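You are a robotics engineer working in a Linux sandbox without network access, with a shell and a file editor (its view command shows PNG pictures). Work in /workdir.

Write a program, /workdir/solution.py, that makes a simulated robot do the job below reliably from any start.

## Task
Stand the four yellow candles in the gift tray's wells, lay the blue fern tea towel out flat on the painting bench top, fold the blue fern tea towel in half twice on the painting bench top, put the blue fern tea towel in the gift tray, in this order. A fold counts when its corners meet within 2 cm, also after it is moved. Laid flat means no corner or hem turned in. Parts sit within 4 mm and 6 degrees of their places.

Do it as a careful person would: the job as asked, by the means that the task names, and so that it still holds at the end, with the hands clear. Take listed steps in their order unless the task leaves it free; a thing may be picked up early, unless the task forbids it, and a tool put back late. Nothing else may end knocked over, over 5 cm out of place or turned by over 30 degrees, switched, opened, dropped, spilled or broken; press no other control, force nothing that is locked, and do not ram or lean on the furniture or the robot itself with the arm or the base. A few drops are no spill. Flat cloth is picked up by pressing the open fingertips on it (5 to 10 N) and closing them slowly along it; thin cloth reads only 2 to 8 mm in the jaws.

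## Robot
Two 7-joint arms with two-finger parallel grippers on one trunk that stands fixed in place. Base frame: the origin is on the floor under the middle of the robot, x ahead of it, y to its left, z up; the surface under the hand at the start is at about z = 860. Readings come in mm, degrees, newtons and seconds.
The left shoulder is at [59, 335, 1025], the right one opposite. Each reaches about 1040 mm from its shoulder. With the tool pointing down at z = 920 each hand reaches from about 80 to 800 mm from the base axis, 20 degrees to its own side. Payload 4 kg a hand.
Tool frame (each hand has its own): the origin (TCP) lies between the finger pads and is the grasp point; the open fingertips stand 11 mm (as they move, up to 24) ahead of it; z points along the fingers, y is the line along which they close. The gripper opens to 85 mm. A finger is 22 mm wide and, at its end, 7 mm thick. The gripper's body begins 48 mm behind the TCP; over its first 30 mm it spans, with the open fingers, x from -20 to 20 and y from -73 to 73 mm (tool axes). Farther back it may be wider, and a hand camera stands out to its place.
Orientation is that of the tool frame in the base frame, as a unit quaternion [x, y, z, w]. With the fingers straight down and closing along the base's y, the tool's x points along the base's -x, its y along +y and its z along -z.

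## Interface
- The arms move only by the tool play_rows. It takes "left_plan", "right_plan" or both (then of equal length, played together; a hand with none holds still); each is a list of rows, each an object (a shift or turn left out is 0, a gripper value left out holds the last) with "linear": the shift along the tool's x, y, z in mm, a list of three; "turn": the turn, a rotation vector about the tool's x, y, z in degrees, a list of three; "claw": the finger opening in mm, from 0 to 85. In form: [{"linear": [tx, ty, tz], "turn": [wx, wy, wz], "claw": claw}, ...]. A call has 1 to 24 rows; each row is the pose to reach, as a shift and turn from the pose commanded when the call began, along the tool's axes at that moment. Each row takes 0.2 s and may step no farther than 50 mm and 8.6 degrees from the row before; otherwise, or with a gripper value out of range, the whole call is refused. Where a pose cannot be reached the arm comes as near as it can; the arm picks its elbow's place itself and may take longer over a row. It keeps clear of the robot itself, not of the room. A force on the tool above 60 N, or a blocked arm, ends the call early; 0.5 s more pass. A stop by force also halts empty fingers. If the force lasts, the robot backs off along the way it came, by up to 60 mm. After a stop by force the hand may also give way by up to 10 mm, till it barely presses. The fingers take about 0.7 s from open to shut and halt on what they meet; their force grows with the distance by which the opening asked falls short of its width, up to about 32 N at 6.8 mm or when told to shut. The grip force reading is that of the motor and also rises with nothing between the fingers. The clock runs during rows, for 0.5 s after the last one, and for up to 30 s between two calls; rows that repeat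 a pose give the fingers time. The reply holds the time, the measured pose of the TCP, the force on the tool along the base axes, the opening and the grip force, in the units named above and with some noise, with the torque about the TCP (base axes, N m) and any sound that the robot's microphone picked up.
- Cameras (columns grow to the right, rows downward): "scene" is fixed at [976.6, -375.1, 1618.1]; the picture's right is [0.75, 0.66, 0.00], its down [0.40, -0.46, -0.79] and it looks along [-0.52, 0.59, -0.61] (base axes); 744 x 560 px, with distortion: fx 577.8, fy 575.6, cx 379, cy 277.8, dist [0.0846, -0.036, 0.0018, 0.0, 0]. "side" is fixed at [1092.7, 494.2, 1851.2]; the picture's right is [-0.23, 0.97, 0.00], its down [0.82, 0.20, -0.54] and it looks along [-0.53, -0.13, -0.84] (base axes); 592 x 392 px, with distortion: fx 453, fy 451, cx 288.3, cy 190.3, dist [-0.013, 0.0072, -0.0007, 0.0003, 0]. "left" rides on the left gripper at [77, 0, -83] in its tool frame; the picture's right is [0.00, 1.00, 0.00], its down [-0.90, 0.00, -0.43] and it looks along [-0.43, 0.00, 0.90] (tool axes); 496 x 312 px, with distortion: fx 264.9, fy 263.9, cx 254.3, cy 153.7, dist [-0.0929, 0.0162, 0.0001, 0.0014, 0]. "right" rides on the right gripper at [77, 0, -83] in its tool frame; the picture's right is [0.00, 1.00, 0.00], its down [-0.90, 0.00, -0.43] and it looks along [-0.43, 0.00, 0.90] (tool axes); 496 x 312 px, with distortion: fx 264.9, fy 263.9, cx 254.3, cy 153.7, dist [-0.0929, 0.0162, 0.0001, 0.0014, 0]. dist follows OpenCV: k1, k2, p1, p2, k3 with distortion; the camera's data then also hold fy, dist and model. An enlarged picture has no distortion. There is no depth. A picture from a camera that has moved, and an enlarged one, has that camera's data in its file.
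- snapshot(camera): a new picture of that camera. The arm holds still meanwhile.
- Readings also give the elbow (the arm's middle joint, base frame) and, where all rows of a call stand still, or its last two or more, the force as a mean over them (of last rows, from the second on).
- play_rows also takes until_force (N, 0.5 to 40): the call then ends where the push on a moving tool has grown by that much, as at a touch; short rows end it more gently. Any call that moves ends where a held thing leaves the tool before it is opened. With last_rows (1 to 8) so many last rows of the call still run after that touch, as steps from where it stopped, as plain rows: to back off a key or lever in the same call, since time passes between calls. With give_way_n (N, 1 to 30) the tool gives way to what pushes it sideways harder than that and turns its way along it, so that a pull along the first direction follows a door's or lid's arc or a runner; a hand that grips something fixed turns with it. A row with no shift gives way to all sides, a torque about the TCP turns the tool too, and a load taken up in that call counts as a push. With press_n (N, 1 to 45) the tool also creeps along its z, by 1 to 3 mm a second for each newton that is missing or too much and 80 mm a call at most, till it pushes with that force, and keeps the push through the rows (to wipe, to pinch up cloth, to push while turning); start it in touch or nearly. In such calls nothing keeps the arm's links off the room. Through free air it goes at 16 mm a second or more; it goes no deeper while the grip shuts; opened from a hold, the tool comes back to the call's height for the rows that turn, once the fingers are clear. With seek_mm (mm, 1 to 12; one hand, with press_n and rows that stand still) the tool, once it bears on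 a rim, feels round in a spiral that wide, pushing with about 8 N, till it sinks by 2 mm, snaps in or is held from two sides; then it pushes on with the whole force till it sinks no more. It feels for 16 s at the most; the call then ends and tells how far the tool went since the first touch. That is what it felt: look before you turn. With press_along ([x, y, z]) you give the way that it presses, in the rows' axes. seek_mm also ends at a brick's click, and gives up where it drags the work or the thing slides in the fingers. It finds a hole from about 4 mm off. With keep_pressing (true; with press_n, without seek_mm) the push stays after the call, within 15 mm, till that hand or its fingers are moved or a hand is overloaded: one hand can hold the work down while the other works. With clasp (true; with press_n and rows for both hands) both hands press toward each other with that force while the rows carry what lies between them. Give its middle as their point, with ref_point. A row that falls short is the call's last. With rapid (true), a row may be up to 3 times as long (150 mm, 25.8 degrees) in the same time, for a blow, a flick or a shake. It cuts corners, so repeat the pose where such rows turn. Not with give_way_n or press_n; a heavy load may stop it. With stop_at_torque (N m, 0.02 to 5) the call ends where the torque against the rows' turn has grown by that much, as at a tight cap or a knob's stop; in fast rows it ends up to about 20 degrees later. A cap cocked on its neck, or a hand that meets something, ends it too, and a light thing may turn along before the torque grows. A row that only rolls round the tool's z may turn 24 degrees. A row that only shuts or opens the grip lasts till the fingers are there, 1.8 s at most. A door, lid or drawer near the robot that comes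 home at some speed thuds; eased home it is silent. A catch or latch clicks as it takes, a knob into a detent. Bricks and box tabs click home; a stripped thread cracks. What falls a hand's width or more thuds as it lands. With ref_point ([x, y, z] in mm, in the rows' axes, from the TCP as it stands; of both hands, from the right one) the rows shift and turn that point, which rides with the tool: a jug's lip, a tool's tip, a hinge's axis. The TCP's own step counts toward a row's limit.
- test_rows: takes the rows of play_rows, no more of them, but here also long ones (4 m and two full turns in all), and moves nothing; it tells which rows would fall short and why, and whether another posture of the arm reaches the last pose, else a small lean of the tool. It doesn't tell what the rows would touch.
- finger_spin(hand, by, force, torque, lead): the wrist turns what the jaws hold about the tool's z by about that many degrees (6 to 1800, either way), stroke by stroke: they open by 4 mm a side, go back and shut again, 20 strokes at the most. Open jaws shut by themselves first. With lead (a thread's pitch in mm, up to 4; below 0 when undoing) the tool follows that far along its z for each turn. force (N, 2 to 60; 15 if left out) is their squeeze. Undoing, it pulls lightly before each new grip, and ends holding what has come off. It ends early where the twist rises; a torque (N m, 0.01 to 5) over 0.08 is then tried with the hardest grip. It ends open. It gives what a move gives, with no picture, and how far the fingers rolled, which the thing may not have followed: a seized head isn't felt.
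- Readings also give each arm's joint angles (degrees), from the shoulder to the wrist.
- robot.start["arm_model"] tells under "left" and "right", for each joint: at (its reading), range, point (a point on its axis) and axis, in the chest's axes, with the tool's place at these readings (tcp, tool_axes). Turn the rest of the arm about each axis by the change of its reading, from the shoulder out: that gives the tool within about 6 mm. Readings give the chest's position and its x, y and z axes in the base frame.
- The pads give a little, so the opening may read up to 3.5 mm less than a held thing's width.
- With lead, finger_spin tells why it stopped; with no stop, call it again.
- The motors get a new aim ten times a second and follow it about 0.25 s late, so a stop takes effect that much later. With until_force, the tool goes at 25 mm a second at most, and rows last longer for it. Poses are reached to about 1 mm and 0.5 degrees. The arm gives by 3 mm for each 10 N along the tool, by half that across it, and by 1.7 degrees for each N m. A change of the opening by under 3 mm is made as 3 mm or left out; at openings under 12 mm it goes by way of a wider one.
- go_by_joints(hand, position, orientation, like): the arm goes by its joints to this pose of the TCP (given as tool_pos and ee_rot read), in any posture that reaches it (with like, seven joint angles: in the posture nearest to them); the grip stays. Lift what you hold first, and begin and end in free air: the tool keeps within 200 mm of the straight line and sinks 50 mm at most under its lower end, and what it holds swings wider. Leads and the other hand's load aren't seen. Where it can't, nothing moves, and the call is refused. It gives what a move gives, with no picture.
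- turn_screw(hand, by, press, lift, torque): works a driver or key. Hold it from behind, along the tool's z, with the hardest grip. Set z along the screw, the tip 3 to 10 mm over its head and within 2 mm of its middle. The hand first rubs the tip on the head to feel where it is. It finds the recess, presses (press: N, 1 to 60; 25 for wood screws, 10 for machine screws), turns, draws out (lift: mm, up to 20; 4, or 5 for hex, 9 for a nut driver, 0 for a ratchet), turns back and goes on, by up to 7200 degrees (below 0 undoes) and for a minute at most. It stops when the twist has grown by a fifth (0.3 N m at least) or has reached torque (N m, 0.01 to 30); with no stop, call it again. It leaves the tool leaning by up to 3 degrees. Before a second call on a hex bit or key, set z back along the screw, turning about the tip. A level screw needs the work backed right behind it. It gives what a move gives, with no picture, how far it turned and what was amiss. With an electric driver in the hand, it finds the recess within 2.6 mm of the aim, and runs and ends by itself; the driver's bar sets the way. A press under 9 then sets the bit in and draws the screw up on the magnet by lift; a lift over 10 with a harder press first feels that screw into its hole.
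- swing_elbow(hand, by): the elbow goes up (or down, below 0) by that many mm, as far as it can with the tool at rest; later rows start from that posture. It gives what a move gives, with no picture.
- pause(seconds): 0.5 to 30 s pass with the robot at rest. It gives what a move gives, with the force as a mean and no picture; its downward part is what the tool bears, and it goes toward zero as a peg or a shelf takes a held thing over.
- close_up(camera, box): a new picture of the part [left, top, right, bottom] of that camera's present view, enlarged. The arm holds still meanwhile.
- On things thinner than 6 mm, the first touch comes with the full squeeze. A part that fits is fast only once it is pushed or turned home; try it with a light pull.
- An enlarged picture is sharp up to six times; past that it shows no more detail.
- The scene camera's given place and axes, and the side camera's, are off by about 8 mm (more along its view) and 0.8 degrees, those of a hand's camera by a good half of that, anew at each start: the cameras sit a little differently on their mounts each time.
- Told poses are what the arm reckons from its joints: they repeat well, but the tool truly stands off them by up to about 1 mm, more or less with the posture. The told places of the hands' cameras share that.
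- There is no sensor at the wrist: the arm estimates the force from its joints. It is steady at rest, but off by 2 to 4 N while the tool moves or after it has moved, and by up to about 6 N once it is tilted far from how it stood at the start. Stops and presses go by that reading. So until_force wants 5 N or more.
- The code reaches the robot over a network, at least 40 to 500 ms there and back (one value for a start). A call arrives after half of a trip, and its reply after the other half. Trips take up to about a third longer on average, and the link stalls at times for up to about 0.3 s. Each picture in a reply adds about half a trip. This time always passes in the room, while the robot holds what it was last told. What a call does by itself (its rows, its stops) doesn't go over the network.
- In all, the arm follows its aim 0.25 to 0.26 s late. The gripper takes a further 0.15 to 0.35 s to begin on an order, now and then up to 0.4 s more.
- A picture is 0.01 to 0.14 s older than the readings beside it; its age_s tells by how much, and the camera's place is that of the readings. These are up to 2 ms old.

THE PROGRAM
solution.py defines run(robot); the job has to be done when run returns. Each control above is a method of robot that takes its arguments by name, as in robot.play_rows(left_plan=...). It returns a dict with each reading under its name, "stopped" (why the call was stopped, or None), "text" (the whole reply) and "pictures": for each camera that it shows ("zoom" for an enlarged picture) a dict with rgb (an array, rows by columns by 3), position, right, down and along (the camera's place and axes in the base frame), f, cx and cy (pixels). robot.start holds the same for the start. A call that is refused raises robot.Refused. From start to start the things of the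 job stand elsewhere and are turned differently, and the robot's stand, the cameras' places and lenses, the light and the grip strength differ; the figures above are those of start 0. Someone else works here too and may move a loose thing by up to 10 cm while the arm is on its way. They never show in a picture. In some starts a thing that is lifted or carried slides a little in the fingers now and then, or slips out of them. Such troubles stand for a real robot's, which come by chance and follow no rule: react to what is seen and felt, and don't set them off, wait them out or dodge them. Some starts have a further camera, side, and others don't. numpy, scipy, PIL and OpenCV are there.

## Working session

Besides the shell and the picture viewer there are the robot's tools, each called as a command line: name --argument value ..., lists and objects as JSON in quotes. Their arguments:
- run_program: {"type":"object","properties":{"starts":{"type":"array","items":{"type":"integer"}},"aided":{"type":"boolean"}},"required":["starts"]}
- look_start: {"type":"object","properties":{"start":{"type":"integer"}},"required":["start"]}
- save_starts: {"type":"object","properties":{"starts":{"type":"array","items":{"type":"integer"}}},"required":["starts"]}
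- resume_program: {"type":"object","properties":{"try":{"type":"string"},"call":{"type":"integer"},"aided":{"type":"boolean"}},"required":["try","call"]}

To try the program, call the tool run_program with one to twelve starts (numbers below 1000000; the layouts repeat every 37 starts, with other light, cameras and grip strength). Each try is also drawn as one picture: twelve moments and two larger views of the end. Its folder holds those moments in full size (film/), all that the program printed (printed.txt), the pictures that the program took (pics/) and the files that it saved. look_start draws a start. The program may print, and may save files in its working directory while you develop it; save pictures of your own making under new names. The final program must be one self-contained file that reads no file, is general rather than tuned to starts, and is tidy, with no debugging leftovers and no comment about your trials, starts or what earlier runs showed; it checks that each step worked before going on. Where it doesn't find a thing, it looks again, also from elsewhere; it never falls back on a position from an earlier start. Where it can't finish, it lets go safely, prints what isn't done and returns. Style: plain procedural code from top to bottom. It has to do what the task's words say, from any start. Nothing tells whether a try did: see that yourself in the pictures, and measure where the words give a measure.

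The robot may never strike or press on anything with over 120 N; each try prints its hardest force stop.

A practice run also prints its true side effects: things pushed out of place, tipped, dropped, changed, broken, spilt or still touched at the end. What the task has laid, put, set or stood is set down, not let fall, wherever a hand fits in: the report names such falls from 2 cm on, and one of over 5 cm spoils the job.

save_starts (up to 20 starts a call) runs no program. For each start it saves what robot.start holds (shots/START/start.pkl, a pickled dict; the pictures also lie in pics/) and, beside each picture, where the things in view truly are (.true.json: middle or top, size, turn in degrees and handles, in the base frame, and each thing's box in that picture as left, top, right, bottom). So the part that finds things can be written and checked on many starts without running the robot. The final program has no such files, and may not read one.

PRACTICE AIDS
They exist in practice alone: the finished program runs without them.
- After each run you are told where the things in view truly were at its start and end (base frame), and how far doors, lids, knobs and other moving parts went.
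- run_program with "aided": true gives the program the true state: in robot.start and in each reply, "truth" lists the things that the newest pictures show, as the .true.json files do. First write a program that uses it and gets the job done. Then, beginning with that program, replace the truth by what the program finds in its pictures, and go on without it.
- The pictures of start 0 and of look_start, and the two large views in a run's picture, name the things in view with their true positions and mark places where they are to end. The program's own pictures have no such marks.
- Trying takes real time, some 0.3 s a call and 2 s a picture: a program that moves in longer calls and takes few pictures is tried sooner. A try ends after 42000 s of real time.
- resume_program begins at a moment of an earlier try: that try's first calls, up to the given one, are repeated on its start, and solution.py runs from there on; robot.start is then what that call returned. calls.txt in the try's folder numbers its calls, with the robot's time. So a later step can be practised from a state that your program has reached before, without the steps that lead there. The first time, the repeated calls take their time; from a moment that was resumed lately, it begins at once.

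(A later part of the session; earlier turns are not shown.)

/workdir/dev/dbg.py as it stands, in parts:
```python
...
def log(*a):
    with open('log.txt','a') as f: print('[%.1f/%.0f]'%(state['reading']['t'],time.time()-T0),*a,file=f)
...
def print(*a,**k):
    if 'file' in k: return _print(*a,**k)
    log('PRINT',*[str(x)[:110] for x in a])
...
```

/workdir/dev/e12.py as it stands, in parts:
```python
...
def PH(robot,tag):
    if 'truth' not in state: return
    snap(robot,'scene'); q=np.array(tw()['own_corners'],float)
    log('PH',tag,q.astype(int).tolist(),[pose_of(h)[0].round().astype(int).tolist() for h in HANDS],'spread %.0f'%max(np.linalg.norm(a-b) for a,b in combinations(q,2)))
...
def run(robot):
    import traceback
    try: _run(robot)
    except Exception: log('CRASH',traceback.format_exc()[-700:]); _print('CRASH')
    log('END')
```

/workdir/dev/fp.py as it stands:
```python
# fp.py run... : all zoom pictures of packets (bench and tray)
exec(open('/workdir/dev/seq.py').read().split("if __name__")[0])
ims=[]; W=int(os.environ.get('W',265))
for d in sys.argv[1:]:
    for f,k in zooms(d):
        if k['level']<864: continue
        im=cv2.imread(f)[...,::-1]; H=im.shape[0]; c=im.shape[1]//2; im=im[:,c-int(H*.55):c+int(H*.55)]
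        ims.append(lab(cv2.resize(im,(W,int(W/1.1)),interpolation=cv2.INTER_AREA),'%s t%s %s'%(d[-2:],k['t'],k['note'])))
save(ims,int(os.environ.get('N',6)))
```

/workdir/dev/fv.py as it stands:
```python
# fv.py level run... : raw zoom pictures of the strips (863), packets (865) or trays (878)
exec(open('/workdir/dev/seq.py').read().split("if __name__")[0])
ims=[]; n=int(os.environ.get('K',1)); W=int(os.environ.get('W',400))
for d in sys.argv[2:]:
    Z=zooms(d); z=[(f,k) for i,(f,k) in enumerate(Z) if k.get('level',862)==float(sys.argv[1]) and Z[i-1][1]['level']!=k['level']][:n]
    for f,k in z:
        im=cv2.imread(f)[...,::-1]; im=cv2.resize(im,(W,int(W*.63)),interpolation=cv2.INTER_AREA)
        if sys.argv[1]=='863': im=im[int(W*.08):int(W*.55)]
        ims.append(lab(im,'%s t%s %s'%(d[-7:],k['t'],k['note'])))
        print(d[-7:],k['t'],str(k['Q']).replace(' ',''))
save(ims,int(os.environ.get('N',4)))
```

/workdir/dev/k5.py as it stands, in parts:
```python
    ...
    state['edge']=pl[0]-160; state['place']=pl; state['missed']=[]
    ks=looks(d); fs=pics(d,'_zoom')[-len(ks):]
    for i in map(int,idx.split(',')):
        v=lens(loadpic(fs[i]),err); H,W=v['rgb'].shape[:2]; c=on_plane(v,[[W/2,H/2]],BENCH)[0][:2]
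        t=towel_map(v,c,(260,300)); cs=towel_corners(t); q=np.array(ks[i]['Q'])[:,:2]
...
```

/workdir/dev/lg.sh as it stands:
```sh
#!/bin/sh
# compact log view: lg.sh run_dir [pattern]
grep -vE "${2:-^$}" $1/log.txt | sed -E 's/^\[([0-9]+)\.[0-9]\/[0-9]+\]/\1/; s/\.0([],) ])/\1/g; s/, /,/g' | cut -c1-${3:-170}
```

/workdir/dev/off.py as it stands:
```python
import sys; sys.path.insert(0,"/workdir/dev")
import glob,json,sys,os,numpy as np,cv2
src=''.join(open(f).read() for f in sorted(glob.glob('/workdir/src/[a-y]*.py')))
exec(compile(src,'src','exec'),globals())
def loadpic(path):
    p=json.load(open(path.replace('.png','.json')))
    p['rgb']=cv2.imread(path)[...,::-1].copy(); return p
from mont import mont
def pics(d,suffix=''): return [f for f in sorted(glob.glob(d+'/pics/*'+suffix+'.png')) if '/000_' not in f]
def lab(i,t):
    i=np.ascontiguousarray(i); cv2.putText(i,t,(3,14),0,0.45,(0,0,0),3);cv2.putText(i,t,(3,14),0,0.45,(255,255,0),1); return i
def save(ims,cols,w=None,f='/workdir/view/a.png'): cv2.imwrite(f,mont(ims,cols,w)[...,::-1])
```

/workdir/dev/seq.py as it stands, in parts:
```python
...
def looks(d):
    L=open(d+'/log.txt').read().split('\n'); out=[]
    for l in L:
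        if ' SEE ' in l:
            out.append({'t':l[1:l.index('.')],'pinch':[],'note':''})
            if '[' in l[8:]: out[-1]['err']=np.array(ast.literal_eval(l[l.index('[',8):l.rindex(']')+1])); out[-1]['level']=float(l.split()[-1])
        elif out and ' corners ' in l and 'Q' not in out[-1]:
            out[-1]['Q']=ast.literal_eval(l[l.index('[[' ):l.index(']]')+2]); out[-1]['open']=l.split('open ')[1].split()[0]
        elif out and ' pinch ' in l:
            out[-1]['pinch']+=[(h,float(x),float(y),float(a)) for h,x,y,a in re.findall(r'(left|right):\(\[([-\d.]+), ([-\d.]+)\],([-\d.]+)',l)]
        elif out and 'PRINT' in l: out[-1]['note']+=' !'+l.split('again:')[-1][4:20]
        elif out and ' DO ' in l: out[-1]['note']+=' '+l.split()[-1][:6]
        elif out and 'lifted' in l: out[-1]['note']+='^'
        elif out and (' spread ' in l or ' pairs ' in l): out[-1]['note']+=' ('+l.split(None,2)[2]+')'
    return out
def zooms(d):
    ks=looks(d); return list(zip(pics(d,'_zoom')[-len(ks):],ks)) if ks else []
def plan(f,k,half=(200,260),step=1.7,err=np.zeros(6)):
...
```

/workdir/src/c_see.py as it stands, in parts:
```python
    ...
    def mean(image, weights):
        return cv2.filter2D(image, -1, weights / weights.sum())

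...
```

run_program --starts '[58,59,60,61,62,63,64,65,66,67,74,75]' --aided true

```text
start 58: the program ran to its end; ended at 478 s after 234 calls; force stops 0; side effects: none; picture: runs/043_start58/film.png
truly, at the start (base frame, mm): beeswax votive middle [379.0, 348.0, 898.0], turned -177.0 degrees; beeswax votive middle [463.0, 345.0, 898.0], turned -90.0 degrees; beeswax votive middle [527.0, 345.0, 898.0], turned -90.0 degrees; beeswax votive middle [603.0, 342.0, 898.0], turned -123.0 degrees; blue fern tea towel middle [482.0, -242.0, 879.0], its own corners [[366.0, -335.0, 863.0], [508.0, -308.0, 861.0], [597.0, -256.0, 861.0], [414.0, -185.0, 861.0]], 30% lying open; painting bench top top [790.0, 400.0, 860.0], turned -90.0 degrees; gift tray top [495.0, 547.0, 872.0], turned -90.0 degrees; gift tray middle [495.0, 520.0, 881.0], turned -90.0 degrees; gift parts board middle [495.0, 480.0, 864.0], turned -90.0 degrees
truly, at the end (base frame, mm): beeswax votive middle [409.0, 426.0, 902.0], turned -176.0 degrees; beeswax votive middle [466.0, 426.0, 902.0], turned -91.0 degrees; beeswax votive middle [525.0, 426.0, 902.0], turned -89.0 degrees; beeswax votive middle [583.0, 426.0, 902.0], turned -123.0 degrees; blue fern tea towel middle [499.0, 544.0, 876.0], its own corners [[404.0, 487.0, 875.0], [406.0, 488.0, 873.0], [411.0, 491.0, 883.0], [413.0, 483.0, 876.0]], 26% lying open; painting bench top top [790.0, 400.0, 860.0], turned -90.0 degrees; gift tray top [495.0, 547.0, 872.0], turned -90.0 degrees; gift tray middle [495.0, 520.0, 881.0], turned -90.0 degrees; gift parts board middle [495.0, 480.0, 864.0], turned -90.0 degrees
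truly, parts that move: painting bench top far right drawer slides from 0 (shut) to 601 (open) mm: 0 at the start, 0 to 0 on the way, 0 at the end; painting bench top right drawer slides from 0 (shut) to 601 (open) mm: 0 at the start, 0 to 0 on the way, 0 at the end; painting bench top left drawer slides from 0 (shut) to 601 (open) mm: 0 at the start, 0 to 0 on the way, 0 at the end; painting bench bottom right drawer slides from 0 (shut) to 601 (open) mm: 0 at the start, 0 to 0 on the way, 0 at the end; painting bench bottom left drawer slides from 0 (shut) to 601 (open) mm: 0 at the start, 0 to 0 on the way, 0 at the end; painting bench bottom far right drawer slides from 0 (shut) to 601 (open) mm: 0 at the start, 0 to 0 on the way, 0 at the end

start 59: the program ran to its end; ended at 465 s after 239 calls; force stops 0; side effects: none; picture: runs/043_start59/film.png
truly, at the start (base frame, mm): beeswax votive middle [485.0, 76.0, 898.0], turned -142.0 degrees; beeswax votive middle [563.0, 95.0, 898.0], turned -90.0 degrees; beeswax votive middle [627.0, 95.0, 898.0], turned -90.0 degrees; beeswax votive middle [567.0, 0.0, 878.0], turned 176.0 degrees; blue fern tea towel middle [599.0, -401.0, 875.0], its own corners [[476.0, -492.0, 863.0], [624.0, -451.0, 861.0], [733.0, -404.0, 869.0], [543.0, -316.0, 861.0]], 31% lying open; painting bench top top [890.0, 150.0, 860.0], turned -90.0 degrees; gift tray top [595.0, 297.0, 872.0], turned -90.0 degrees
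truly, at the end (base frame, mm): beeswax votive middle [509.0, 179.0, 902.0], turned -142.0 degrees; beeswax votive middle [566.0, 179.0, 902.0], turned -90.0 degrees; beeswax votive middle [625.0, 179.0, 902.0], turned -90.0 degrees; beeswax votive middle [683.0, 177.0, 902.0], turned 154.0 degrees; blue fern tea towel middle [601.0, 298.0, 876.0], its own corners [[509.0, 245.0, 873.0], [509.0, 243.0, 874.0], [509.0, 237.0, 875.0], [512.0, 238.0, 878.0]], 28% lying open; painting bench top top [890.0, 150.0, 860.0], turned -90.0 degrees; gift tray top [595.0, 298.0, 872.0], turned -90.0 degrees; gift tray middle [595.0, 271.0, 881.0], turned -90.0 degrees; gift parts board middle [595.0, 230.0, 864.0], turned -90.0 degrees

start 60: the program ran to its end; ended at 721 s after 332 calls; force stops 0; side effects: none; picture: runs/043_start60/film.png
truly, at the start (base frame, mm): beeswax votive middle [431.0, 180.0, 898.0], turned -2.0 degrees; beeswax votive middle [512.0, 195.0, 898.0], turned -90.0 degrees; beeswax votive middle [577.0, 195.0, 898.0], turned -90.0 degrees; beeswax votive middle [717.0, 168.0, 877.0], turned -89.0 degrees; blue fern tea towel middle [536.0, -360.0, 882.0], its own corners [[464.0, -458.0, 865.0], [575.0, -418.0, 861.0], [636.0, -387.0, 861.0], [492.0, -296.0, 862.0]], 24% lying open; painting bench top top [840.0, 250.0, 860.0], turned -90.0 degrees; gift tray top [545.0, 397.0, 872.0], turned -90.0 degrees; gift parts board middle [545.0, 330.0, 864.0], turned -90.0 degrees; gift tray middle [545.0, 370.0, 881.0], turned -90.0 degrees
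truly, at the end (base frame, mm): beeswax votive middle [458.0, 276.0, 902.0], turned -2.0 degrees; beeswax votive middle [517.0, 277.0, 902.0], turned -90.0 degrees; beeswax votive middle [574.0, 277.0, 902.0], turned -91.0 degrees; beeswax votive middle [633.0, 276.0, 902.0], turned 47.0 degrees; blue fern tea towel middle [607.0, -110.0, 863.0], its own corners [[466.0, 41.0, 862.0], [653.0, 90.0, 873.0], [618.0, -270.0, 865.0], [536.0, -309.0, 863.0]], 73% lying open; painting bench top top [840.0, 250.0, 860.0], turned -90.0 degrees; gift tray top [545.0, 397.0, 872.0], turned -90.0 degrees; glass muller middle [830.0, -250.0, 910.0], turned 90.0 degrees; wooden palette middle [780.0, -430.0, 862.0], turned -86.0 degrees; gift parts board middle [545.0, 330.0, 864.0], turned -90.0 degrees; gift tray middle [545.0, 370.0, 881.0], turned -90.0 degrees; rinsing jar middle [990.0, 30.0, 910.0], turned 90.0 degrees; glass mulling slab middle [1020.0, -250.0, 865.0], turned -90.0 degrees; wide priming brush middle [811.0, 450.0, 866.0], turned -92.0 degrees; open wax polish tin middle [1040.0, 160.0, 871.0], turned 90.0 degrees; wet green brush middle [830.0, -620.0, 865.0], turned -89.0 degrees

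start 61: the program ran to its end; ended at 700 s after 323 calls; force stops 0; side effects: none; picture: runs/043_start61/film.png
truly, at the start (base frame, mm): beeswax votive middle [448.0, 195.0, 898.0], turned -90.0 degrees; beeswax votive middle [513.0, 195.0, 898.0], turned -90.0 degrees; beeswax votive middle [573.0, 186.0, 898.0], turned 26.0 degrees; beeswax votive middle [642.0, 195.0, 898.0], turned -90.0 degrees; blue fern tea towel middle [544.0, -331.0, 876.0], its own corners [[481.0, -452.0, 866.0], [566.0, -389.0, 861.0], [671.0, -320.0, 867.0], [471.0, -259.0, 867.0]], 31% lying open; painting bench top top [840.0, 250.0, 860.0], turned -90.0 degrees; gift tray top [545.0, 397.0, 872.0], turned -90.0 degrees; gift parts board middle [545.0, 330.0, 864.0], turned -90.0 degrees; gift tray middle [545.0, 370.0, 881.0], turned -90.0 degrees
truly, at the end (base frame, mm): beeswax votive middle [458.0, 277.0, 902.0], turned -91.0 degrees; beeswax votive middle [516.0, 277.0, 902.0], turned -90.0 degrees; beeswax votive middle [575.0, 276.0, 902.0], turned 26.0 degrees; beeswax votive middle [632.0, 276.0, 902.0], turned -90.0 degrees; blue fern tea towel middle [550.0, 395.0, 876.0], its own corners [[464.0, 335.0, 874.0], [460.0, 337.0, 874.0], [458.0, 331.0, 880.0], [463.0, 337.0, 886.0]], 26% lying open; painting bench top top [840.0, 250.0, 860.0], turned -90.0 degrees; gift tray top [545.0, 397.0, 872.0], turned -90.0 degrees; gift tray middle [545.0, 370.0, 881.0], turned -90.0 degrees; gift parts board middle [545.0, 330.0, 864.0], turned -90.0 degrees

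start 62: the program ran to its end; ended at 717 s after 335 calls; force stops 0; side effects: none; picture: runs/043_start62/film.png
truly, at the start (base frame, mm): beeswax votive middle [450.0, 81.0, 898.0], turned -102.0 degrees; beeswax votive middle [512.0, 95.0, 898.0], turned -90.0 degrees; beeswax votive middle [577.0, 95.0, 898.0], turned -90.0 degrees; beeswax votive middle [631.0, 66.0, 898.0], turned 94.0 degrees; blue fern tea towel middle [535.0, -472.0, 878.0], its own corners [[451.0, -566.0, 861.0], [570.0, -540.0, 861.0], [621.0, -490.0, 896.0], [523.0, -390.0, 861.0]], 28% lying open; painting bench top top [840.0, 150.0, 860.0], turned -90.0 degrees; gift tray top [545.0, 297.0, 872.0], turned -90.0 degrees; gift tray middle [545.0, 270.0, 881.0], turned -90.0 degrees; gift parts board middle [545.0, 230.0, 864.0], turned -90.0 degrees
truly, at the end (base frame, mm): beeswax votive middle [459.0, 179.0, 902.0], turned -101.0 degrees; beeswax votive middle [517.0, 179.0, 902.0], turned -90.0 degrees; beeswax votive middle [575.0, 179.0, 902.0], turned -91.0 degrees; beeswax votive middle [632.0, 179.0, 902.0], turned 94.0 degrees; blue fern tea towel middle [552.0, -185.0, 862.0], its own corners [[440.0, 11.0, 865.0], [687.0, -9.0, 874.0], [665.0, -381.0, 865.0], [415.0, -357.0, 867.0]], 98% lying open; painting bench top top [840.0, 150.0, 860.0], turned -90.0 degrees; gift tray top [545.0, 298.0, 872.0], turned -90.0 degrees; gift parts board middle [545.0, 230.0, 864.0], turned -90.0 degrees; gift tray middle [545.0, 271.0, 881.0], turned -90.0 degrees; glass muller middle [830.0, -350.0, 910.0], turned 90.0 degrees; wooden palette middle [780.0, -530.0, 862.0], turned -86.0 degrees

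start 63: the program ran to its end; ended at 679 s after 309 calls; force stops 0; side effects: none; picture: runs/043_start63/film.png
truly, at the start (base frame, mm): beeswax votive middle [347.0, 595.0, 898.0], turned -90.0 degrees; beeswax votive middle [412.0, 595.0, 898.0], turned -90.0 degrees; beeswax votive middle [484.0, 579.0, 898.0], turned -146.0 degrees; beeswax votive middle [549.0, 509.0, 877.0], turned -1.0 degrees; blue fern tea towel middle [438.0, 52.0, 883.0], its own corners [[333.0, -46.0, 865.0], [484.0, 9.0, 861.0], [558.0, 103.0, 862.0], [364.0, 72.0, 861.0]], 26% lying open; painting bench top top [740.0, 650.0, 860.0], turned -90.0 degrees; gift tray top [445.0, 797.0, 872.0], turned -90.0 degrees; wooden palette middle [680.0, -30.0, 862.0], turned -86.0 degrees; gift parts board middle [445.0, 730.0, 864.0], turned -90.0 degrees; gift tray middle [445.0, 770.0, 881.0], turned -90.0 degrees; glass muller middle [730.0, 150.0, 910.0], turned 90.0 degrees
truly, at the end (base frame, mm): beeswax votive middle [356.0, 675.0, 902.0], turned -90.0 degrees; beeswax votive middle [415.0, 676.0, 902.0], turned -90.0 degrees; beeswax votive middle [473.0, 676.0, 902.0], turned -147.0 degrees; beeswax votive middle [531.0, 677.0, 902.0], turned 150.0 degrees; blue fern tea towel middle [439.0, 795.0, 876.0], its own corners [[345.0, 727.0, 873.0], [349.0, 732.0, 876.0], [366.0, 729.0, 873.0], [363.0, 727.0, 875.0]], 27% lying open; painting bench top top [740.0, 650.0, 860.0], turned -90.0 degrees; gift tray top [443.0, 797.0, 872.0], turned -90.0 degrees; gift tray middle [443.0, 770.0, 881.0], turned -90.0 degrees; gift parts board middle [445.0, 730.0, 864.0], turned -90.0 degrees
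truly, parts that move: painting bench top far right drawer slides from 0 (shut) to 601 (open) mm: 0 at the start, 0 to 0 on the way, 0 at the end; painting bench top right drawer slides from 0 (shut) to 601 (open) mm: 0 at the start, 0 to 0 on the way, 0 at the end; painting bench top left drawer slides from 0 (shut) to 601 (open) mm: 0 at the start, 0 to 0 on the way, 0 at the end; painting bench bottom right drawer slides from 0 (shut) to 601 (open) mm: 0 at the start, 0 to 0 on the way, 0 at the end; painting bench bottom left drawer slides from 0 (shut) to 601 (open) mm: 0 at the start, 0 to 0 on the way, 0 at the end; painting bench bottom far right drawer slides from 0 (shut) to 601 (open) mm: 0 at the start, 0 to 0 on the way, 0 at the end

start 64: the program ran to its end; ended at 779 s after 379 calls; force stops 0; side effects: none; picture: runs/043_start64/film.png
truly, at the start (base frame, mm): beeswax votive middle [490.0, 69.0, 898.0], turned -142.0 degrees; beeswax votive middle [553.0, 73.0, 898.0], turned -45.0 degrees; beeswax votive middle [622.0, 75.0, 898.0], turned 96.0 degrees; beeswax votive middle [692.0, 95.0, 898.0], turned -90.0 degrees; blue fern tea towel middle [593.0, -397.0, 879.0], its own corners [[509.0, -492.0, 880.0], [625.0, -468.0, 861.0], [745.0, -396.0, 861.0], [578.0, -311.0, 871.0]], 27% lying open; painting bench top top [890.0, 150.0, 860.0], turned -90.0 degrees; gift tray top [595.0, 297.0, 872.0], turned -90.0 degrees; gift tray middle [595.0, 270.0, 881.0], turned -90.0 degrees; gift parts board middle [595.0, 230.0, 864.0], turned -90.0 degrees
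truly, at the end (base frame, mm): beeswax votive middle [510.0, 180.0, 902.0], turned -121.0 degrees; beeswax votive middle [568.0, 179.0, 902.0], turned 92.0 degrees; beeswax votive middle [626.0, 180.0, 902.0], turned 97.0 degrees; beeswax votive middle [684.0, 181.0, 902.0], turned -90.0 degrees; blue fern tea towel middle [538.0, -184.0, 864.0], its own corners [[494.0, -285.0, 868.0], [494.0, -277.0, 870.0], [490.0, -280.0, 861.0], [491.0, -282.0, 868.0]], 27% lying open; painting bench top top [890.0, 150.0, 860.0], turned -90.0 degrees; gift tray top [596.0, 299.0, 872.0], turned -90.0 degrees

start 65: the program ran to its end; ended at 717 s after 360 calls; force stops 0; side effects: none; picture: runs/043_start65/film.png
truly, at the start (base frame, mm): beeswax votive middle [362.0, 154.0, 898.0], turned 5.0 degrees; beeswax votive middle [412.0, 145.0, 898.0], turned -90.0 degrees; beeswax votive middle [473.0, 51.0, 877.0], turned 177.0 degrees; beeswax votive middle [542.0, 156.0, 898.0], turned 105.0 degrees; blue fern tea towel middle [430.0, -357.0, 877.0], its own corners [[364.0, -467.0, 868.0], [458.0, -430.0, 861.0], [530.0, -385.0, 867.0], [435.0, -281.0, 864.0]], 30% lying open; painting bench top top [740.0, 200.0, 860.0], turned -90.0 degrees; gift tray top [445.0, 347.0, 872.0], turned -90.0 degrees; gift parts board middle [445.0, 280.0, 864.0], turned -90.0 degrees; gift tray middle [445.0, 320.0, 881.0], turned -90.0 degrees
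truly, at the end (base frame, mm): beeswax votive middle [359.0, 227.0, 902.0], turned 5.0 degrees; beeswax votive middle [416.0, 226.0, 902.0], turned -90.0 degrees; beeswax votive middle [475.0, 227.0, 902.0], turned 163.0 degrees; beeswax votive middle [533.0, 226.0, 902.0], turned 105.0 degrees; blue fern tea towel middle [445.0, 347.0, 876.0], its own corners [[355.0, 286.0, 881.0], [362.0, 283.0, 884.0], [351.0, 291.0, 874.0], [351.0, 297.0, 878.0]], 27% lying open; painting bench top top [740.0, 200.0, 860.0], turned -90.0 degrees; gift tray top [445.0, 347.0, 872.0], turned -90.0 degrees; gift tray middle [445.0, 320.0, 881.0], turned -90.0 degrees; gift parts board middle [445.0, 280.0, 864.0], turned -90.0 degrees

start 66: the program ran to its end; ended at 509 s after 268 calls; force stops 0; side effects: none; picture: runs/043_start66/film.png
truly, at the start (base frame, mm): beeswax votive middle [384.0, 151.0, 877.0], turned -2.0 degrees; beeswax votive middle [468.0, 156.0, 877.0], turned -178.0 degrees; beeswax votive middle [527.0, 245.0, 898.0], turned -90.0 degrees; beeswax votive middle [670.0, 242.0, 878.0], turned -88.0 degrees; blue fern tea towel middle [485.0, -357.0, 878.0], its own corners [[383.0, -470.0, 862.0], [511.0, -400.0, 861.0], [612.0, -290.0, 862.0], [397.0, -308.0, 863.0]], 34% lying open; painting bench top top [790.0, 300.0, 860.0], turned -90.0 degrees; gift tray top [495.0, 447.0, 872.0], turned -90.0 degrees; gift parts board middle [495.0, 380.0, 864.0], turned -90.0 degrees; gift tray middle [495.0, 420.0, 881.0], turned -90.0 degrees; glass muller middle [780.0, -200.0, 910.0], turned 90.0 degrees
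truly, at the end (base frame, mm): beeswax votive middle [582.0, 329.0, 902.0], turned 78.0 degrees; beeswax votive middle [408.0, 328.0, 902.0], turned -162.0 degrees; beeswax votive middle [467.0, 329.0, 902.0], turned -95.0 degrees; beeswax votive middle [524.0, 328.0, 902.0], turned -74.0 degrees; blue fern tea towel middle [490.0, 446.0, 876.0], its own corners [[397.0, 389.0, 876.0], [400.0, 389.0, 880.0], [399.0, 385.0, 883.0], [405.0, 383.0, 883.0]], 27% lying open; painting bench top top [790.0, 300.0, 860.0], turned -90.0 degrees; gift tray top [495.0, 448.0, 872.0], turned -90.0 degrees; gift tray middle [495.0, 421.0, 881.0], turned -90.0 degrees; gift parts board middle [495.0, 380.0, 864.0], turned -90.0 degrees

start 67: the program ran to its end; ended at 702 s after 361 calls; force stops 0; side effects: none; picture: runs/043_start67/film.png
truly, at the start (base frame, mm): beeswax votive middle [383.0, 259.0, 877.0], turned -1.0 degrees; beeswax votive middle [455.0, 323.0, 898.0], turned 15.0 degrees; beeswax votive middle [527.0, 345.0, 898.0], turned -90.0 degrees; beeswax votive middle [593.0, 358.0, 898.0], turned -130.0 degrees; blue fern tea towel middle [495.0, -189.0, 880.0], its own corners [[381.0, -266.0, 863.0], [534.0, -228.0, 861.0], [616.0, -169.0, 862.0], [405.0, -155.0, 861.0]], 27% lying open; painting bench top top [790.0, 400.0, 860.0], turned -90.0 degrees; gift tray top [495.0, 547.0, 872.0], turned -90.0 degrees; gift tray middle [495.0, 520.0, 881.0], turned -90.0 degrees; gift parts board middle [495.0, 480.0, 864.0], turned -90.0 degrees; wide priming brush middle [761.0, 600.0, 866.0], turned -92.0 degrees
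truly, at the end (base frame, mm): beeswax votive middle [409.0, 429.0, 902.0], turned 159.0 degrees; beeswax votive middle [467.0, 428.0, 902.0], turned 15.0 degrees; beeswax votive middle [525.0, 429.0, 902.0], turned -90.0 degrees; beeswax votive middle [583.0, 428.0, 902.0], turned -130.0 degrees; blue fern tea towel middle [405.0, -139.0, 861.0], its own corners [[336.0, -199.0, 834.0], [342.0, -193.0, 850.0], [334.0, -210.0, 837.0], [341.0, -199.0, 867.0]], 25% lying open; painting bench top top [790.0, 400.0, 860.0], turned -90.0 degrees; gift tray top [496.0, 548.0, 872.0], turned -90.0 degrees

start 74: the program ran to its end; ended at 713 s after 323 calls; force stops 0; side effects: none; picture: runs/043_start74/film.png
truly, at the start (base frame, mm): beeswax votive middle [327.0, 510.0, 878.0], turned 180.0 degrees; beeswax votive middle [416.0, 607.0, 898.0], turned -109.0 degrees; beeswax votive middle [465.0, 499.0, 877.0], turned -6.0 degrees; beeswax votive middle [542.0, 595.0, 898.0], turned -90.0 degrees; blue fern tea towel middle [425.0, 0.0, 880.0], its own corners [[314.0, -100.0, 863.0], [456.0, -58.0, 861.0], [541.0, 36.0, 868.0], [397.0, 70.0, 861.0]], 30% lying open; painting bench top top [740.0, 650.0, 860.0], turned -90.0 degrees; gift tray top [445.0, 797.0, 872.0], turned -90.0 degrees; gift parts board middle [445.0, 730.0, 864.0], turned -90.0 degrees; gift tray middle [445.0, 770.0, 881.0], turned -90.0 degrees; wooden palette middle [680.0, -30.0, 862.0], turned -86.0 degrees; glass muller middle [730.0, 150.0, 910.0], turned 90.0 degrees; wide priming brush middle [711.0, 850.0, 866.0], turned -92.0 degrees
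truly, at the end (base frame, mm): beeswax votive middle [473.0, 680.0, 902.0], turned -56.0 degrees; beeswax votive middle [417.0, 680.0, 902.0], turned -109.0 degrees; beeswax votive middle [358.0, 678.0, 902.0], turned 44.0 degrees; beeswax votive middle [531.0, 680.0, 902.0], turned -91.0 degrees; blue fern tea towel middle [441.0, 801.0, 877.0], its own corners [[357.0, 735.0, 879.0], [351.0, 744.0, 880.0], [356.0, 737.0, 881.0], [356.0, 741.0, 882.0]], 26% lying open; painting bench top top [740.0, 650.0, 860.0], turned -90.0 degrees; gift tray top [445.0, 799.0, 872.0], turned -90.0 degrees; wooden palette middle [665.0, -30.0, 862.0], turned -85.0 degrees; glass muller middle [730.0, 150.0, 910.0], turned 90.0 degrees; painting bench top far right drawer middle [677.0, -40.0, 730.0], slid to 0.0 (shut 0.0, open 601.0); wet green brush middle [730.0, -220.0, 865.0], turned -89.0 degrees; glass mulling slab middle [920.0, 150.0, 865.0], turned -90.0 degrees
truly, parts that move: painting bench top far right drawer slides from 0 (shut) to 601 (open) mm: 0 at the start, 0 to 0 on the way, 0 at the end

start 75: the program ran to its end; ended at 553 s after 297 calls; force stops 0; side effects: none; picture: runs/043_start75/film.png
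truly, at the start (base frame, mm): beeswax votive middle [398.0, -155.0, 898.0], turned -90.0 degrees; beeswax votive middle [461.0, -189.0, 898.0], turned 91.0 degrees; beeswax votive middle [528.0, -155.0, 898.0], turned -90.0 degrees; beeswax votive middle [598.0, -247.0, 877.0], turned 6.0 degrees; blue fern tea towel middle [489.0, -724.0, 879.0], its own corners [[371.0, -814.0, 862.0], [522.0, -774.0, 861.0], [620.0, -722.0, 861.0], [423.0, -663.0, 863.0]], 32% lying open; painting bench top top [790.0, -100.0, 860.0], turned -90.0 degrees; gift tray top [495.0, 47.0, 872.0], turned -90.0 degrees; gift tray middle [495.0, 20.0, 881.0], turned -90.0 degrees; gift parts board middle [495.0, -20.0, 864.0], turned -90.0 degrees
truly, at the end (base frame, mm): beeswax votive middle [409.0, -73.0, 902.0], turned -90.0 degrees; beeswax votive middle [467.0, -73.0, 902.0], turned 91.0 degrees; beeswax votive middle [525.0, -73.0, 902.0], turned -90.0 degrees; beeswax votive middle [583.0, -72.0, 902.0], turned 124.0 degrees; blue fern tea towel middle [495.0, 40.0, 877.0], its own corners [[405.0, -20.0, 873.0], [402.0, -4.0, 873.0], [428.0, -18.0, 879.0], [402.0, -24.0, 874.0]], 26% lying open; painting bench top top [790.0, -100.0, 860.0], turned -90.0 degrees; gift tray top [495.0, 47.0, 872.0], turned -90.0 degrees; gift tray middle [495.0, 20.0, 881.0], turned -90.0 degrees; gift parts board middle [495.0, -20.0, 864.0], turned -90.0 degrees
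```

```bash
cd /workdir && cat > dev/sum.py <<'EOF'
# sum.py run... : one compact line per start
import sys,re
for d in sys.argv[1:]:
    out=[]; t0=None
    for l in open(d+'/log.txt'):
        m=re.match(r'\[(\d+)\.\d/(\d+)\] +(.*)',l)
        if not m: continue
        t,w,s=m.groups()
        if s.startswith('room'): out.append('|t%s|'%t)
        elif s.startswith('SEE'): out.append(s.split()[2][1:4] if s.split()[2][0]=='0' else '1.0')
        elif s.startswith('DO'): out.append({'drag':'D','lay':'L','smooth':'s','fold_lengthwise':'F1@'+t,'fold_across':'F2@'+t,'slide':'sl','scoop':'sc','lift':'','put_in_tray':'T','fetch':'FETCH','unfold':'U','stand_up':'u','put_in_well':'w'}.get(s.split()[1],s.split()[1]))
        elif s.startswith('lifted'): out.append('^')
        elif s.startswith('pairs'): out.append('(%s)'%','.join(s.split()[1:]))
        elif s.startswith('spread'): out.append('<%s>'%s.split()[1])
        elif '_flaw' in s: out.append('f'+s.split()[-1])
        elif s.startswith('PRINT'): out.append('!'+s.split(':')[-1].strip()[:26]+'!')
        elif s.startswith('PH intray') or s.startswith('PH ironed'): out.append(s.split()[1]+s.split()[-1])
        elif s.startswith('CRASH'): out.append('CRASH')
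        elif s.startswith('END'): out.append('END%s/%s'%(t,w))
    print(d.split('start')[1]+':',' '.join(o for o in out if o))
EOF
python3 dev/sum.py runs/043_start*
```

```text
58: w w w w |t153| .29 D .46 L .81 L .87 L .99 F1@302 .49 (8,23) f0.90 F2@337 .25 <15> f0.35 sl .25 <23> f0.11 sc T .25 <12> f0.39 intray12 ironed12 END477/1842
59: w w w u w |t202| .29 D .61 L .99 F1@268 .49 (3,7) f0.70 F2@308 .25 <10> f0.29 sl .25 <9> f0.15 sl .25 <20> f0.18 sc T .26 <10> f0.19 intray10 ironed9 END464/1673
60: w w w u !the held thing left the to! u w |t179| .24 D .30 D ^ .33 L .72 L .88 L .98 L .88 L .98 L .98 L .98 L .98 s .99 F1@536 .44 (30,54) f4.23 U L .44 L .52 L .59 L !the towel is not folded an! END720/2792
61: w w w w |t138| .30 D .80 L .86 L .91 L .92 L .93 L .91 D ^ .41 D ^ .45 D .50 D ^ .43 L .57 L .98 F1@543 .50 (7,14) f0.81 F2@577 .26 <13> f0.39 sl .26 <21> f0.21 sc T .25 <13> f0.20 intray13 ironed12 END699/2778
62: w w w w |t138| .28 D .75 L .97 s .98 L .98 s .99 s .99 L .99 s .99 F1@357 .50 (27,6) f0.81 F2@395 .26 <28> f1.11 .26 D ^ .24 D .24 D ^ .48 L .49 L .46 D ^ .53 L .87 L .98 s !the towel is not folded an! END717/2916
63: w w w u w |t183| .25 D .48 L !the held thing left the to! .29 D ^ .29 D ^ .42 L .47 L .70 L .97 L 1.0 F1@504 .50 (5,20) f0.58 F2@540 .26 <20> f0.62 sl .25 <17> f0.20 sc T .26 <21> f0.71 intray21 ironed21 END678/2610
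64: w w w !the held thing left the to! w u w |t173| .27 D .54 L .52 D ^ .49 L .43 L .55 L .84 L .98 s 1.0 F1@433 .44 (28,65) f2.45 U L .58 L .63 L .72 L .99 s .99 s .99 L 1.0 F1@703 .49 (14,26) f0.97 F2@733 .25 <12> f0.23 sl !the towel is not folded an! END779/3244
65: w w w u w |t157| .30 D .43 L .66 D .53 D ^ .60 D .64 D .65 D ^ .60 L .56 L 1.0 F1@414 .50 (15,20) f1.29 U L .64 L .64 L .99 F1@564 .49 (4,17) f0.82 F2@600 .25 <19> f0.31 sl .25 <24> f0.36 sc T .25 <19> f0.30 intray19 ironed19 END716/2946
66: !the candle has been moved! w u w u w u w |t224| .32 D .61 L .76 L 1.0 s 1.0 F1@355 .50 (16,6) f0.38 F2@391 .25 <11> f0.26 sl .25 <18> f0.08 sc T .26 <13> f0.31 intray13 ironed12 END508/1769
67: w w w u w |t152| .26 D .63 L .89 L 1.0 F1@256 .49 (20,14) f1.08 U L .66 L .67 L 1.0 s 1.0 s 1.0 L 1.0 s 1.0 F1@489 .49 (19,10) f1.04 F2@523 .26 <29> f0.79 sl .24 <27> f0.35 sl .24 <29> f0.45 sl .24 <31> f0.42 sl .24 <33> f0.38 sl .24 <32> f0.29 sl .24 <32> f0.29 sl !the towel is not folded an! END702/2717
74: w !the candle has been moved! w u w u w |t258| .29 D .65 L .86 L 1.0 F1@383 .50 (7,39) f2.52 U L .57 L .85 L 1.0 F1@538 .50 (35,11) f0.85 F2@578 .26 <14> f0.44 sl .25 <19> f0.13 sc T !the towel is not folded an! END712/2597
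75: w w w u w |t168| .30 D .62 L .98 s 1.0 F1@257 .49 (17,18) f1.60 U L .46 L .58 L .99 s 1.0 F1@421 .49 (19,15) f1.10 F2@457 .25 <23> f0.91 sl .25 <31> f0.40 sc T .25 <29> f0.58 intray29 ironed30 END552/2117
```

```bash
cd /workdir && K=3 python3 dev/fv.py 863 runs/043_start* >/dev/null; cat > dev/k13.py <<'EOF'
# phases of fold 1: top corner minus lower corner (ahead, outward, up) and heights, left | right
import sys,re,ast,numpy as np
for d in sys.argv[1:]:
    L=open(d+'/log.txt').read().split('\n'); on=False
    for l in L:
        if 'DO fold_lengthwise' in l: on=True; idx=None; out=[d[-2:],l[1:l.index('.')]]
        elif on and ' PH ' in l:
            tag=l.split()[2]; q,h=[np.array(ast.literal_eval(x)) for x in re.findall(r'\[\[.*?\]\]',l)]
            if idx is None: k=np.argsort(-q[:,2]); top=k[:2][np.argsort(-q[k[:2],1])]; bot=k[2:][np.argsort(-q[k[2:],1])]; idx=top,bot
            if tag in('landed','open','wiped'): out.append(tag[0]+' '+'|'.join('%d,%d,%d/%d'%(q[a,0]-q[b,0],s*(q[a,1]-q[b,1]),q[a,2]-860,q[b,2]-860) for a,b,s in zip(*idx,(1,-1))))
        elif on and 'shut' in l: out.append('g'+','.join(re.findall(r'gap ([\d.]+) gf (\d+)',l)[0])+' '+','.join(re.findall(r'gap ([\d.]+) gf (\d+)',l)[1]))
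        elif on and 'draw_taut' in l: out.append('W'+l.split()[-1][:3])
        elif on and 'pairs' in l: print(*out,l.split('pairs')[1],sep='  '); on=False
EOF
python3 dev/k13.py runs/043_start*
```

```text
58  302  g1.9,21 2.4,23  W282  l -25,-23,21/1|-35,4,25/10  o -21,-19,29/1|-25,-2,31/8  w -5,-19,18/3|2,-1,7/1   8 23
59  268  g3.1,7 2.5,22  W283  l -33,2,15/14|-52,-18,30/10  o -30,-2,24/14|-28,-7,31/10  w 6,-2,9/4|0,-4,5/4   3 7
60  536  g2.4,29 2.4,35  W278  l -34,9,24/1|-76,-28,17/1  o -45,6,30/1|-81,-18,10/2  w 28,0,12/1|-47,-13,12/1   30 54
61  543  g2.4,26 2.4,26  W287  l -37,1,18/4|-47,-4,26/10  o -28,0,25/3|-24,1,29/8  w 10,1,3/1|-2,4,6/3   7 14
62  357  g2.4,44 3.3,10  W281  l -37,-12,36/9|-27,-1,21/3  o -23,-8,27/8|-24,-10,39/11  w -3,-2,5/1|20,-8,17/3   27 6
63  504  g2.4,29 2.7,7  W282  l -45,-2,26/11|-41,1,18/9  o -26,-3,34/11|-35,1,19/7  w 4,-2,13/8|-6,0,17/1   5 20
64  433  g2.8,38 2.4,38  W276  l -29,2,5/12|-49,-19,18/5  o -26,6,25/11|-67,-23,9/4  w 21,-6,23/4|-52,-31,14/3   28 65
64  703  g2.4,39 2.4,39  W281  l -19,3,11/15|-45,-8,26/7  o -28,-2,16/14|-41,-5,19/6  w 11,-3,8/4|-7,-10,24/1   14 26
65  414  g2.4,30 2.7,7  W277  l -16,-22,35/3|-29,6,14/15  o -12,-13,20/3|-26,-12,44/15  w -2,-1,8/2|17,-8,5/4   15 20
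65  564  g3.5,3 2.7,5  W300  l -35,-7,30/9|-54,-7,25/6  o -8,-3,24/9|-43,-6,28/7  w -1,-3,8/8|-10,-3,15/1   4 17
66  355  g1.9,27 2.9,5  W288  l -23,-8,45/11|-35,-8,11/11  o -8,-7,32/10|-38,-15,23/9  w 1,-5,10/4|-7,-15,21/4   16 6
67  256  g2.3,30 2.3,31  W280  l -27,2,20/12|-39,-19,19/10  o -30,-3,24/10|-30,-30,38/10  w -6,0,20/5|2,-19,2/2   20 14
67  489  g2.3,31 6.1,8  W284  l -38,6,19/1|-44,-18,29/10  o -33,1,23/1|-19,-29,27/3  w 5,5,4/1|-5,-18,2/5   19 10
74  383  g2.2,40 2.5,40  W282  l -25,-15,37/15|-42,-9,30/10  o 0,-21,38/11|-48,-6,24/9  w 20,-29,38/10|-4,-8,14/2   7 39
74  538  g2.5,6 2.5,39  W297  l -15,-5,32/14|-54,-4,17/11  o -1,-10,29/10|-46,-3,18/11  w 8,-7,6/9|-27,-10,24/6   35 11
75  257  g2.3,30 2.3,30  W278  l -60,-5,10/1|-26,7,16/1  o -43,-1,34/1|-27,-4,33/1  w -6,13,6/1|13,-6,13/1   17 18
75  421  g2.3,29 2.9,13  W280  l -50,6,12/1|-29,5,20/1  o -48,-1,30/1|-26,-7,37/1  w 1,7,10/1|17,-7,4/1   19 15
```

View /workdir/view/a.png

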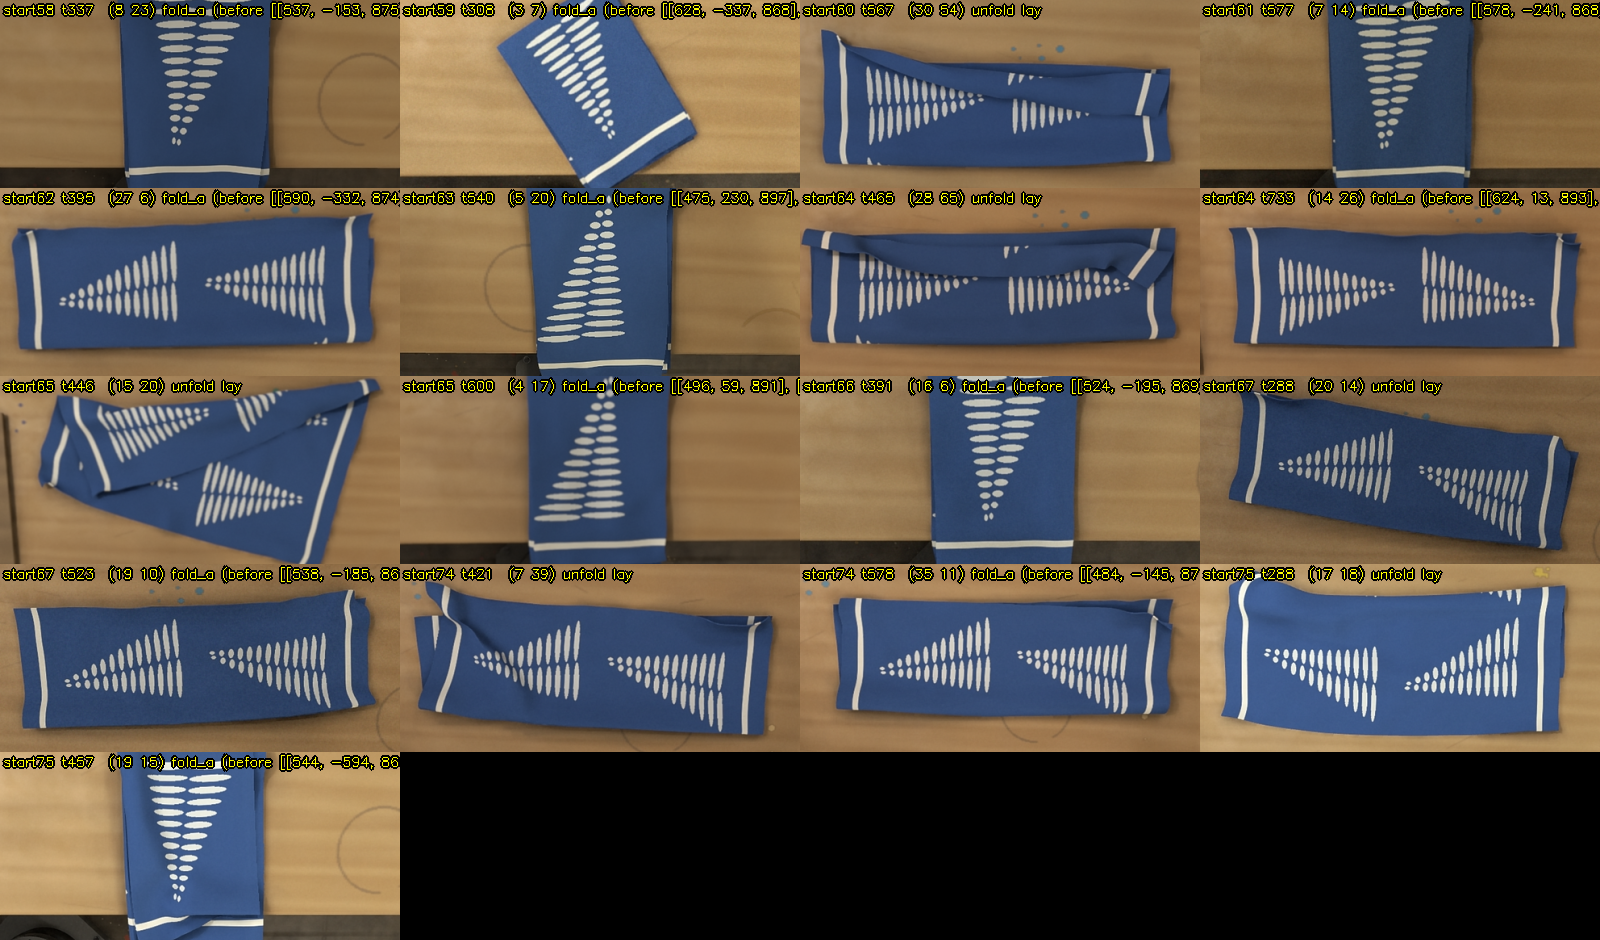

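```bash
cd /workdir && python3 - <<'EOF'
s=open('dev/seq.py').read()
s=s.replace("""    ks=looks(d); return list(zip(pics(d,'_zoom')[-len(ks):],ks)) if ks else []""","""    ks=looks(d); fs=pics(d,'_zoom')
    if 'PH ironed' in open(d+'/log.txt').read(): fs=fs[:-2]
    return list(zip(fs[-len(ks):],ks)) if ks else []""").replace("elif out and (' spread ' in l or ' pairs ' in l)","elif out and ' PH ' not in l and (' spread ' in l or ' pairs ' in l)")
open('dev/seq.py','w').write(s)
EOF
cat > dev/k14.py <<'EOF'
# phases of fold 2 along the way (relative to the resting end before): resting pair, moved pair, fingers
import sys,re,ast,numpy as np
for d in sys.argv[1:]:
    L=open(d+'/log.txt').read().split('\n'); on=False
    for i,l in enumerate(L):
        if 'DO fold_across' in l:
            on=True; out=[d[-2:]]
            ends=[[ast.literal_eval(x) for x in re.findall(r'\[[-\d., ]+\]',m[m.index('->'):])[:2]] for m in L[i-4:i] if 'striped_end' in m]
            p,o=map(np.array,min(ends,key=lambda e:e[0][1]))
            q0=[np.array(ast.literal_eval(m[m.index('[[' ):m.index(']]')+2])) for m in L[:i] if ' corners ' in m][-1]
            rest=np.argsort(q0[:,1])[:2]; mv=np.argsort(q0[:,1])[2:]; r0=(q0[rest,:2]-p)@o
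        elif on and (' PH ' in l or ' corners ' in l):
            tag=l.split()[2][0] if ' PH ' in l else 'END'; q=np.array(ast.literal_eval(re.findall(r'\[\[.*?\]\]',l)[0])); u=(q[:,:2]-p)@o
            out.append('%s %.0f'%(tag,(u[rest]-r0).mean())+('' if tag in 'bt' else ' [%.0f,%.0f]'%tuple(u[mv])))
            if tag=='END': out.append('d=%.0f'%(u[mv].mean()-u[rest].mean()))
        elif on and ' MID ' in l:
            pl=np.array(ast.literal_eval(re.findall(r'place:(\[.*?\])',l)[0])); out.append('mid %.0f sp%s'%((pl-p)@o,re.findall(r'span:(\d+)',l)[0]))
        elif on and 'shut' in l: out.append('g'+','.join(re.findall(r'gap ([\d.]+) gf (\d+)',l)[0]))
        elif on and 'outline_box' in l: out.append(re.findall(r'\[[-\d., ]+\]',l)[-1])
        elif on and 'striped_end' in l: out.append('top %.0f'%((np.array(ast.literal_eval(re.findall(r'place:(\[.*?\])',l)[0]))-p)@o))
        elif on and 'packet_flaw' in l: print(*out,l.split()[-1],sep=' '); on=False
EOF
python3 dev/k14.py runs/043_start*; python3 dev/sum.py runs/042_start* | grep -o "^[0-9]*:\|F2@.*" | cut -c1-150 | tr '\n' ' '; echo; sh dev/lg.sh runs/043_start67 "SEE|seen|striped" 150 | awk '$1>=560 && $1<640'; python3 dev/fp.py runs/043_start{58,61,62,63,65,66,75} runs/043_start67
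```

```text
58 g8.0,9 b -13 t -13 mid -17 sp104 l -13 [-67,-73] o -13 [-29,-58] w -13 [-20,-22] END -12 [-15,-15] d=-6 [187.8, 131.9] top -13 0.35
59 g6.7,8 b -16 t -16 mid -17 sp121 l -16 [-56,-66] o -15 [-31,-34] w -15 [-20,-23] END -15 [-19,-23] d=-5 [188.3, 134.2] top -15 0.29
61 g5.1,26 b -18 t -18 mid -19 sp121 l -18 [-50,-68] o -18 [-27,-34] w -18 [-16,-21] END -17 [-15,-21] d=2 [192.1, 131.1] top -15 0.39
62 g3.6,44 b -19 t -19 mid -23 sp128 l -18 [-42,-67] o -18 [-19,-38] w -19 [-18,-23] END -18 [-15,-11] d=6 [197.5, 135.0] top -7 1.11
63 g6.8,8 b -19 t -27 mid -25 sp128 l -27 [-56,-15] o -26 [-31,-11] w -26 [-15,-11] END -26 [-14,-11] d=17 [195.0, 133.8] top -8 0.62
64 g5.2,39 b -14 t -14 mid -18 sp109 l -15 [-55,-68] o -15 [-36,-43] w -11 [-17,-19] END -10 [-16,-20] d=-4 [188.0, 131.6] top -15 0.23
65 g5.7,30 b -19 t -19 mid -19 sp124 l -20 [-49,-56] o -20 [-24,-31] w -19 [-20,-28] END -19 [-20,-28] d=-8 [190.0, 132.5] top -17 0.31
66 g6.4,14 b -17 t -17 mid -18 sp118 l -17 [-56,-66] o -17 [-28,-31] w -16 [-16,-21] END -15 [-16,-20] d=-2 [188.8, 131.4] top -15 0.26
67 g3.2,31 b -16 t -16 mid -20 sp115 l -15 [-56,-52] o -15 [-50,-37] w -15 [-51,-11] END -12 [-28,-8] d=4 [197.2, 132.9] top -9 0.79
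74 g4.7,40 b -15 t -15 mid -17 sp125 l -16 [-61,-62] o -17 [-32,-34] w 7 [-1,-1] END 8 [1,1] d=-2 [192.8, 131.4] top 1 0.44
75 g7.3,6 b -14 t -14 mid -16 sp132 l -13 [-60,-40] o -13 [-43,-14] w -7 [-23,-5] END -7 [-25,-5] d=-6 [193.0, 140.2] top -4 0.91
39: F2@562 .25 <12> f0.40 sl .25 <13> f0.17 sl .25 <15> f0.12 sc T .25 <11> f0.38 END697/2317 40: F2@812 .26 <18> f0.67 sl !the towel is not folded an! !the held thing left the to! END855/3690 43: F2@631 .26 <7> f0.42 sl .23 <13> f0.33 sc T .25 <11> f0.44 END739/3264 45: F2@474 .25 <12> f0.23 sl .25 <11> f0.18 sl .24 <16> f0.11 sc T .25 <11> f0.25 END613/2506 46: 47: 49: F2@573 .29 <160> f2.58 .29 D ^ .24 D .34 L .50 L .53 L .47 D ^ .41 L !the towel is not folded an! END836/3981 51: F2@329 .25 <16> f0.80 sl .25 <17> f0.50 sc T .26 <16> f0.38 END447/1686 53: F2@524 .26 <7> f0.37 sl .25 <15> f0.19 sl .25 <21> f0.13 sc T .25 <6> f0.17 END657/2858 55: F2@531 .26 <12> f0.41 sl .24 <30> f0.16 sc T .25 <26> f0.17 END636/2780 56: F2@368 .26 <20> f0.74 sl .26 <21> f0.29 sl .25 <20> f0.34 sc T .26 <21> f0.72 END489/1926 57: F2@386 .25 <16> f0.44 sl .25 <35> f0.13 sc T .26 <13> f0.43 END504/1773 
578 corners [[331,-205,847],[343,-198,859],[329,-218,850],[342,-205,870]] open 0.26 top 878.0
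578   spread 27
578 outline_box -> ([407.4,-136],[[-0.98,-0.18],[-0.18,0.98]],[185.9,132.1])
578 packet_flaw -> 0.35
578 scoop_place -> (left,[348.9,-145.4])
578 DO slide
601 corners [[332,-203,841],[342,-196,856],[329,-214,844],[339,-202,869]] open 0.25 top 878.0
601   spread 29
601 outline_box -> ([407.8,-136.1],[[-0.99,-0.14],[-0.14,0.99]],[183.8,132.2])
601 packet_flaw -> 0.45
601 scoop_place -> (left,[348.9,-143.8])
601 DO slide
622 corners [[334,-202,838],[342,-195,854],[330,-212,841],[339,-201,868]] open 0.25 top 878.0
622   spread 31
622 outline_box -> ([407.9,-136.9],[[-0.99,-0.12],[-0.12,0.99]],[183,132.1])
622 packet_flaw -> 0.42
622 scoop_place -> (left,[348.9,-143.7])
622 DO slide
```

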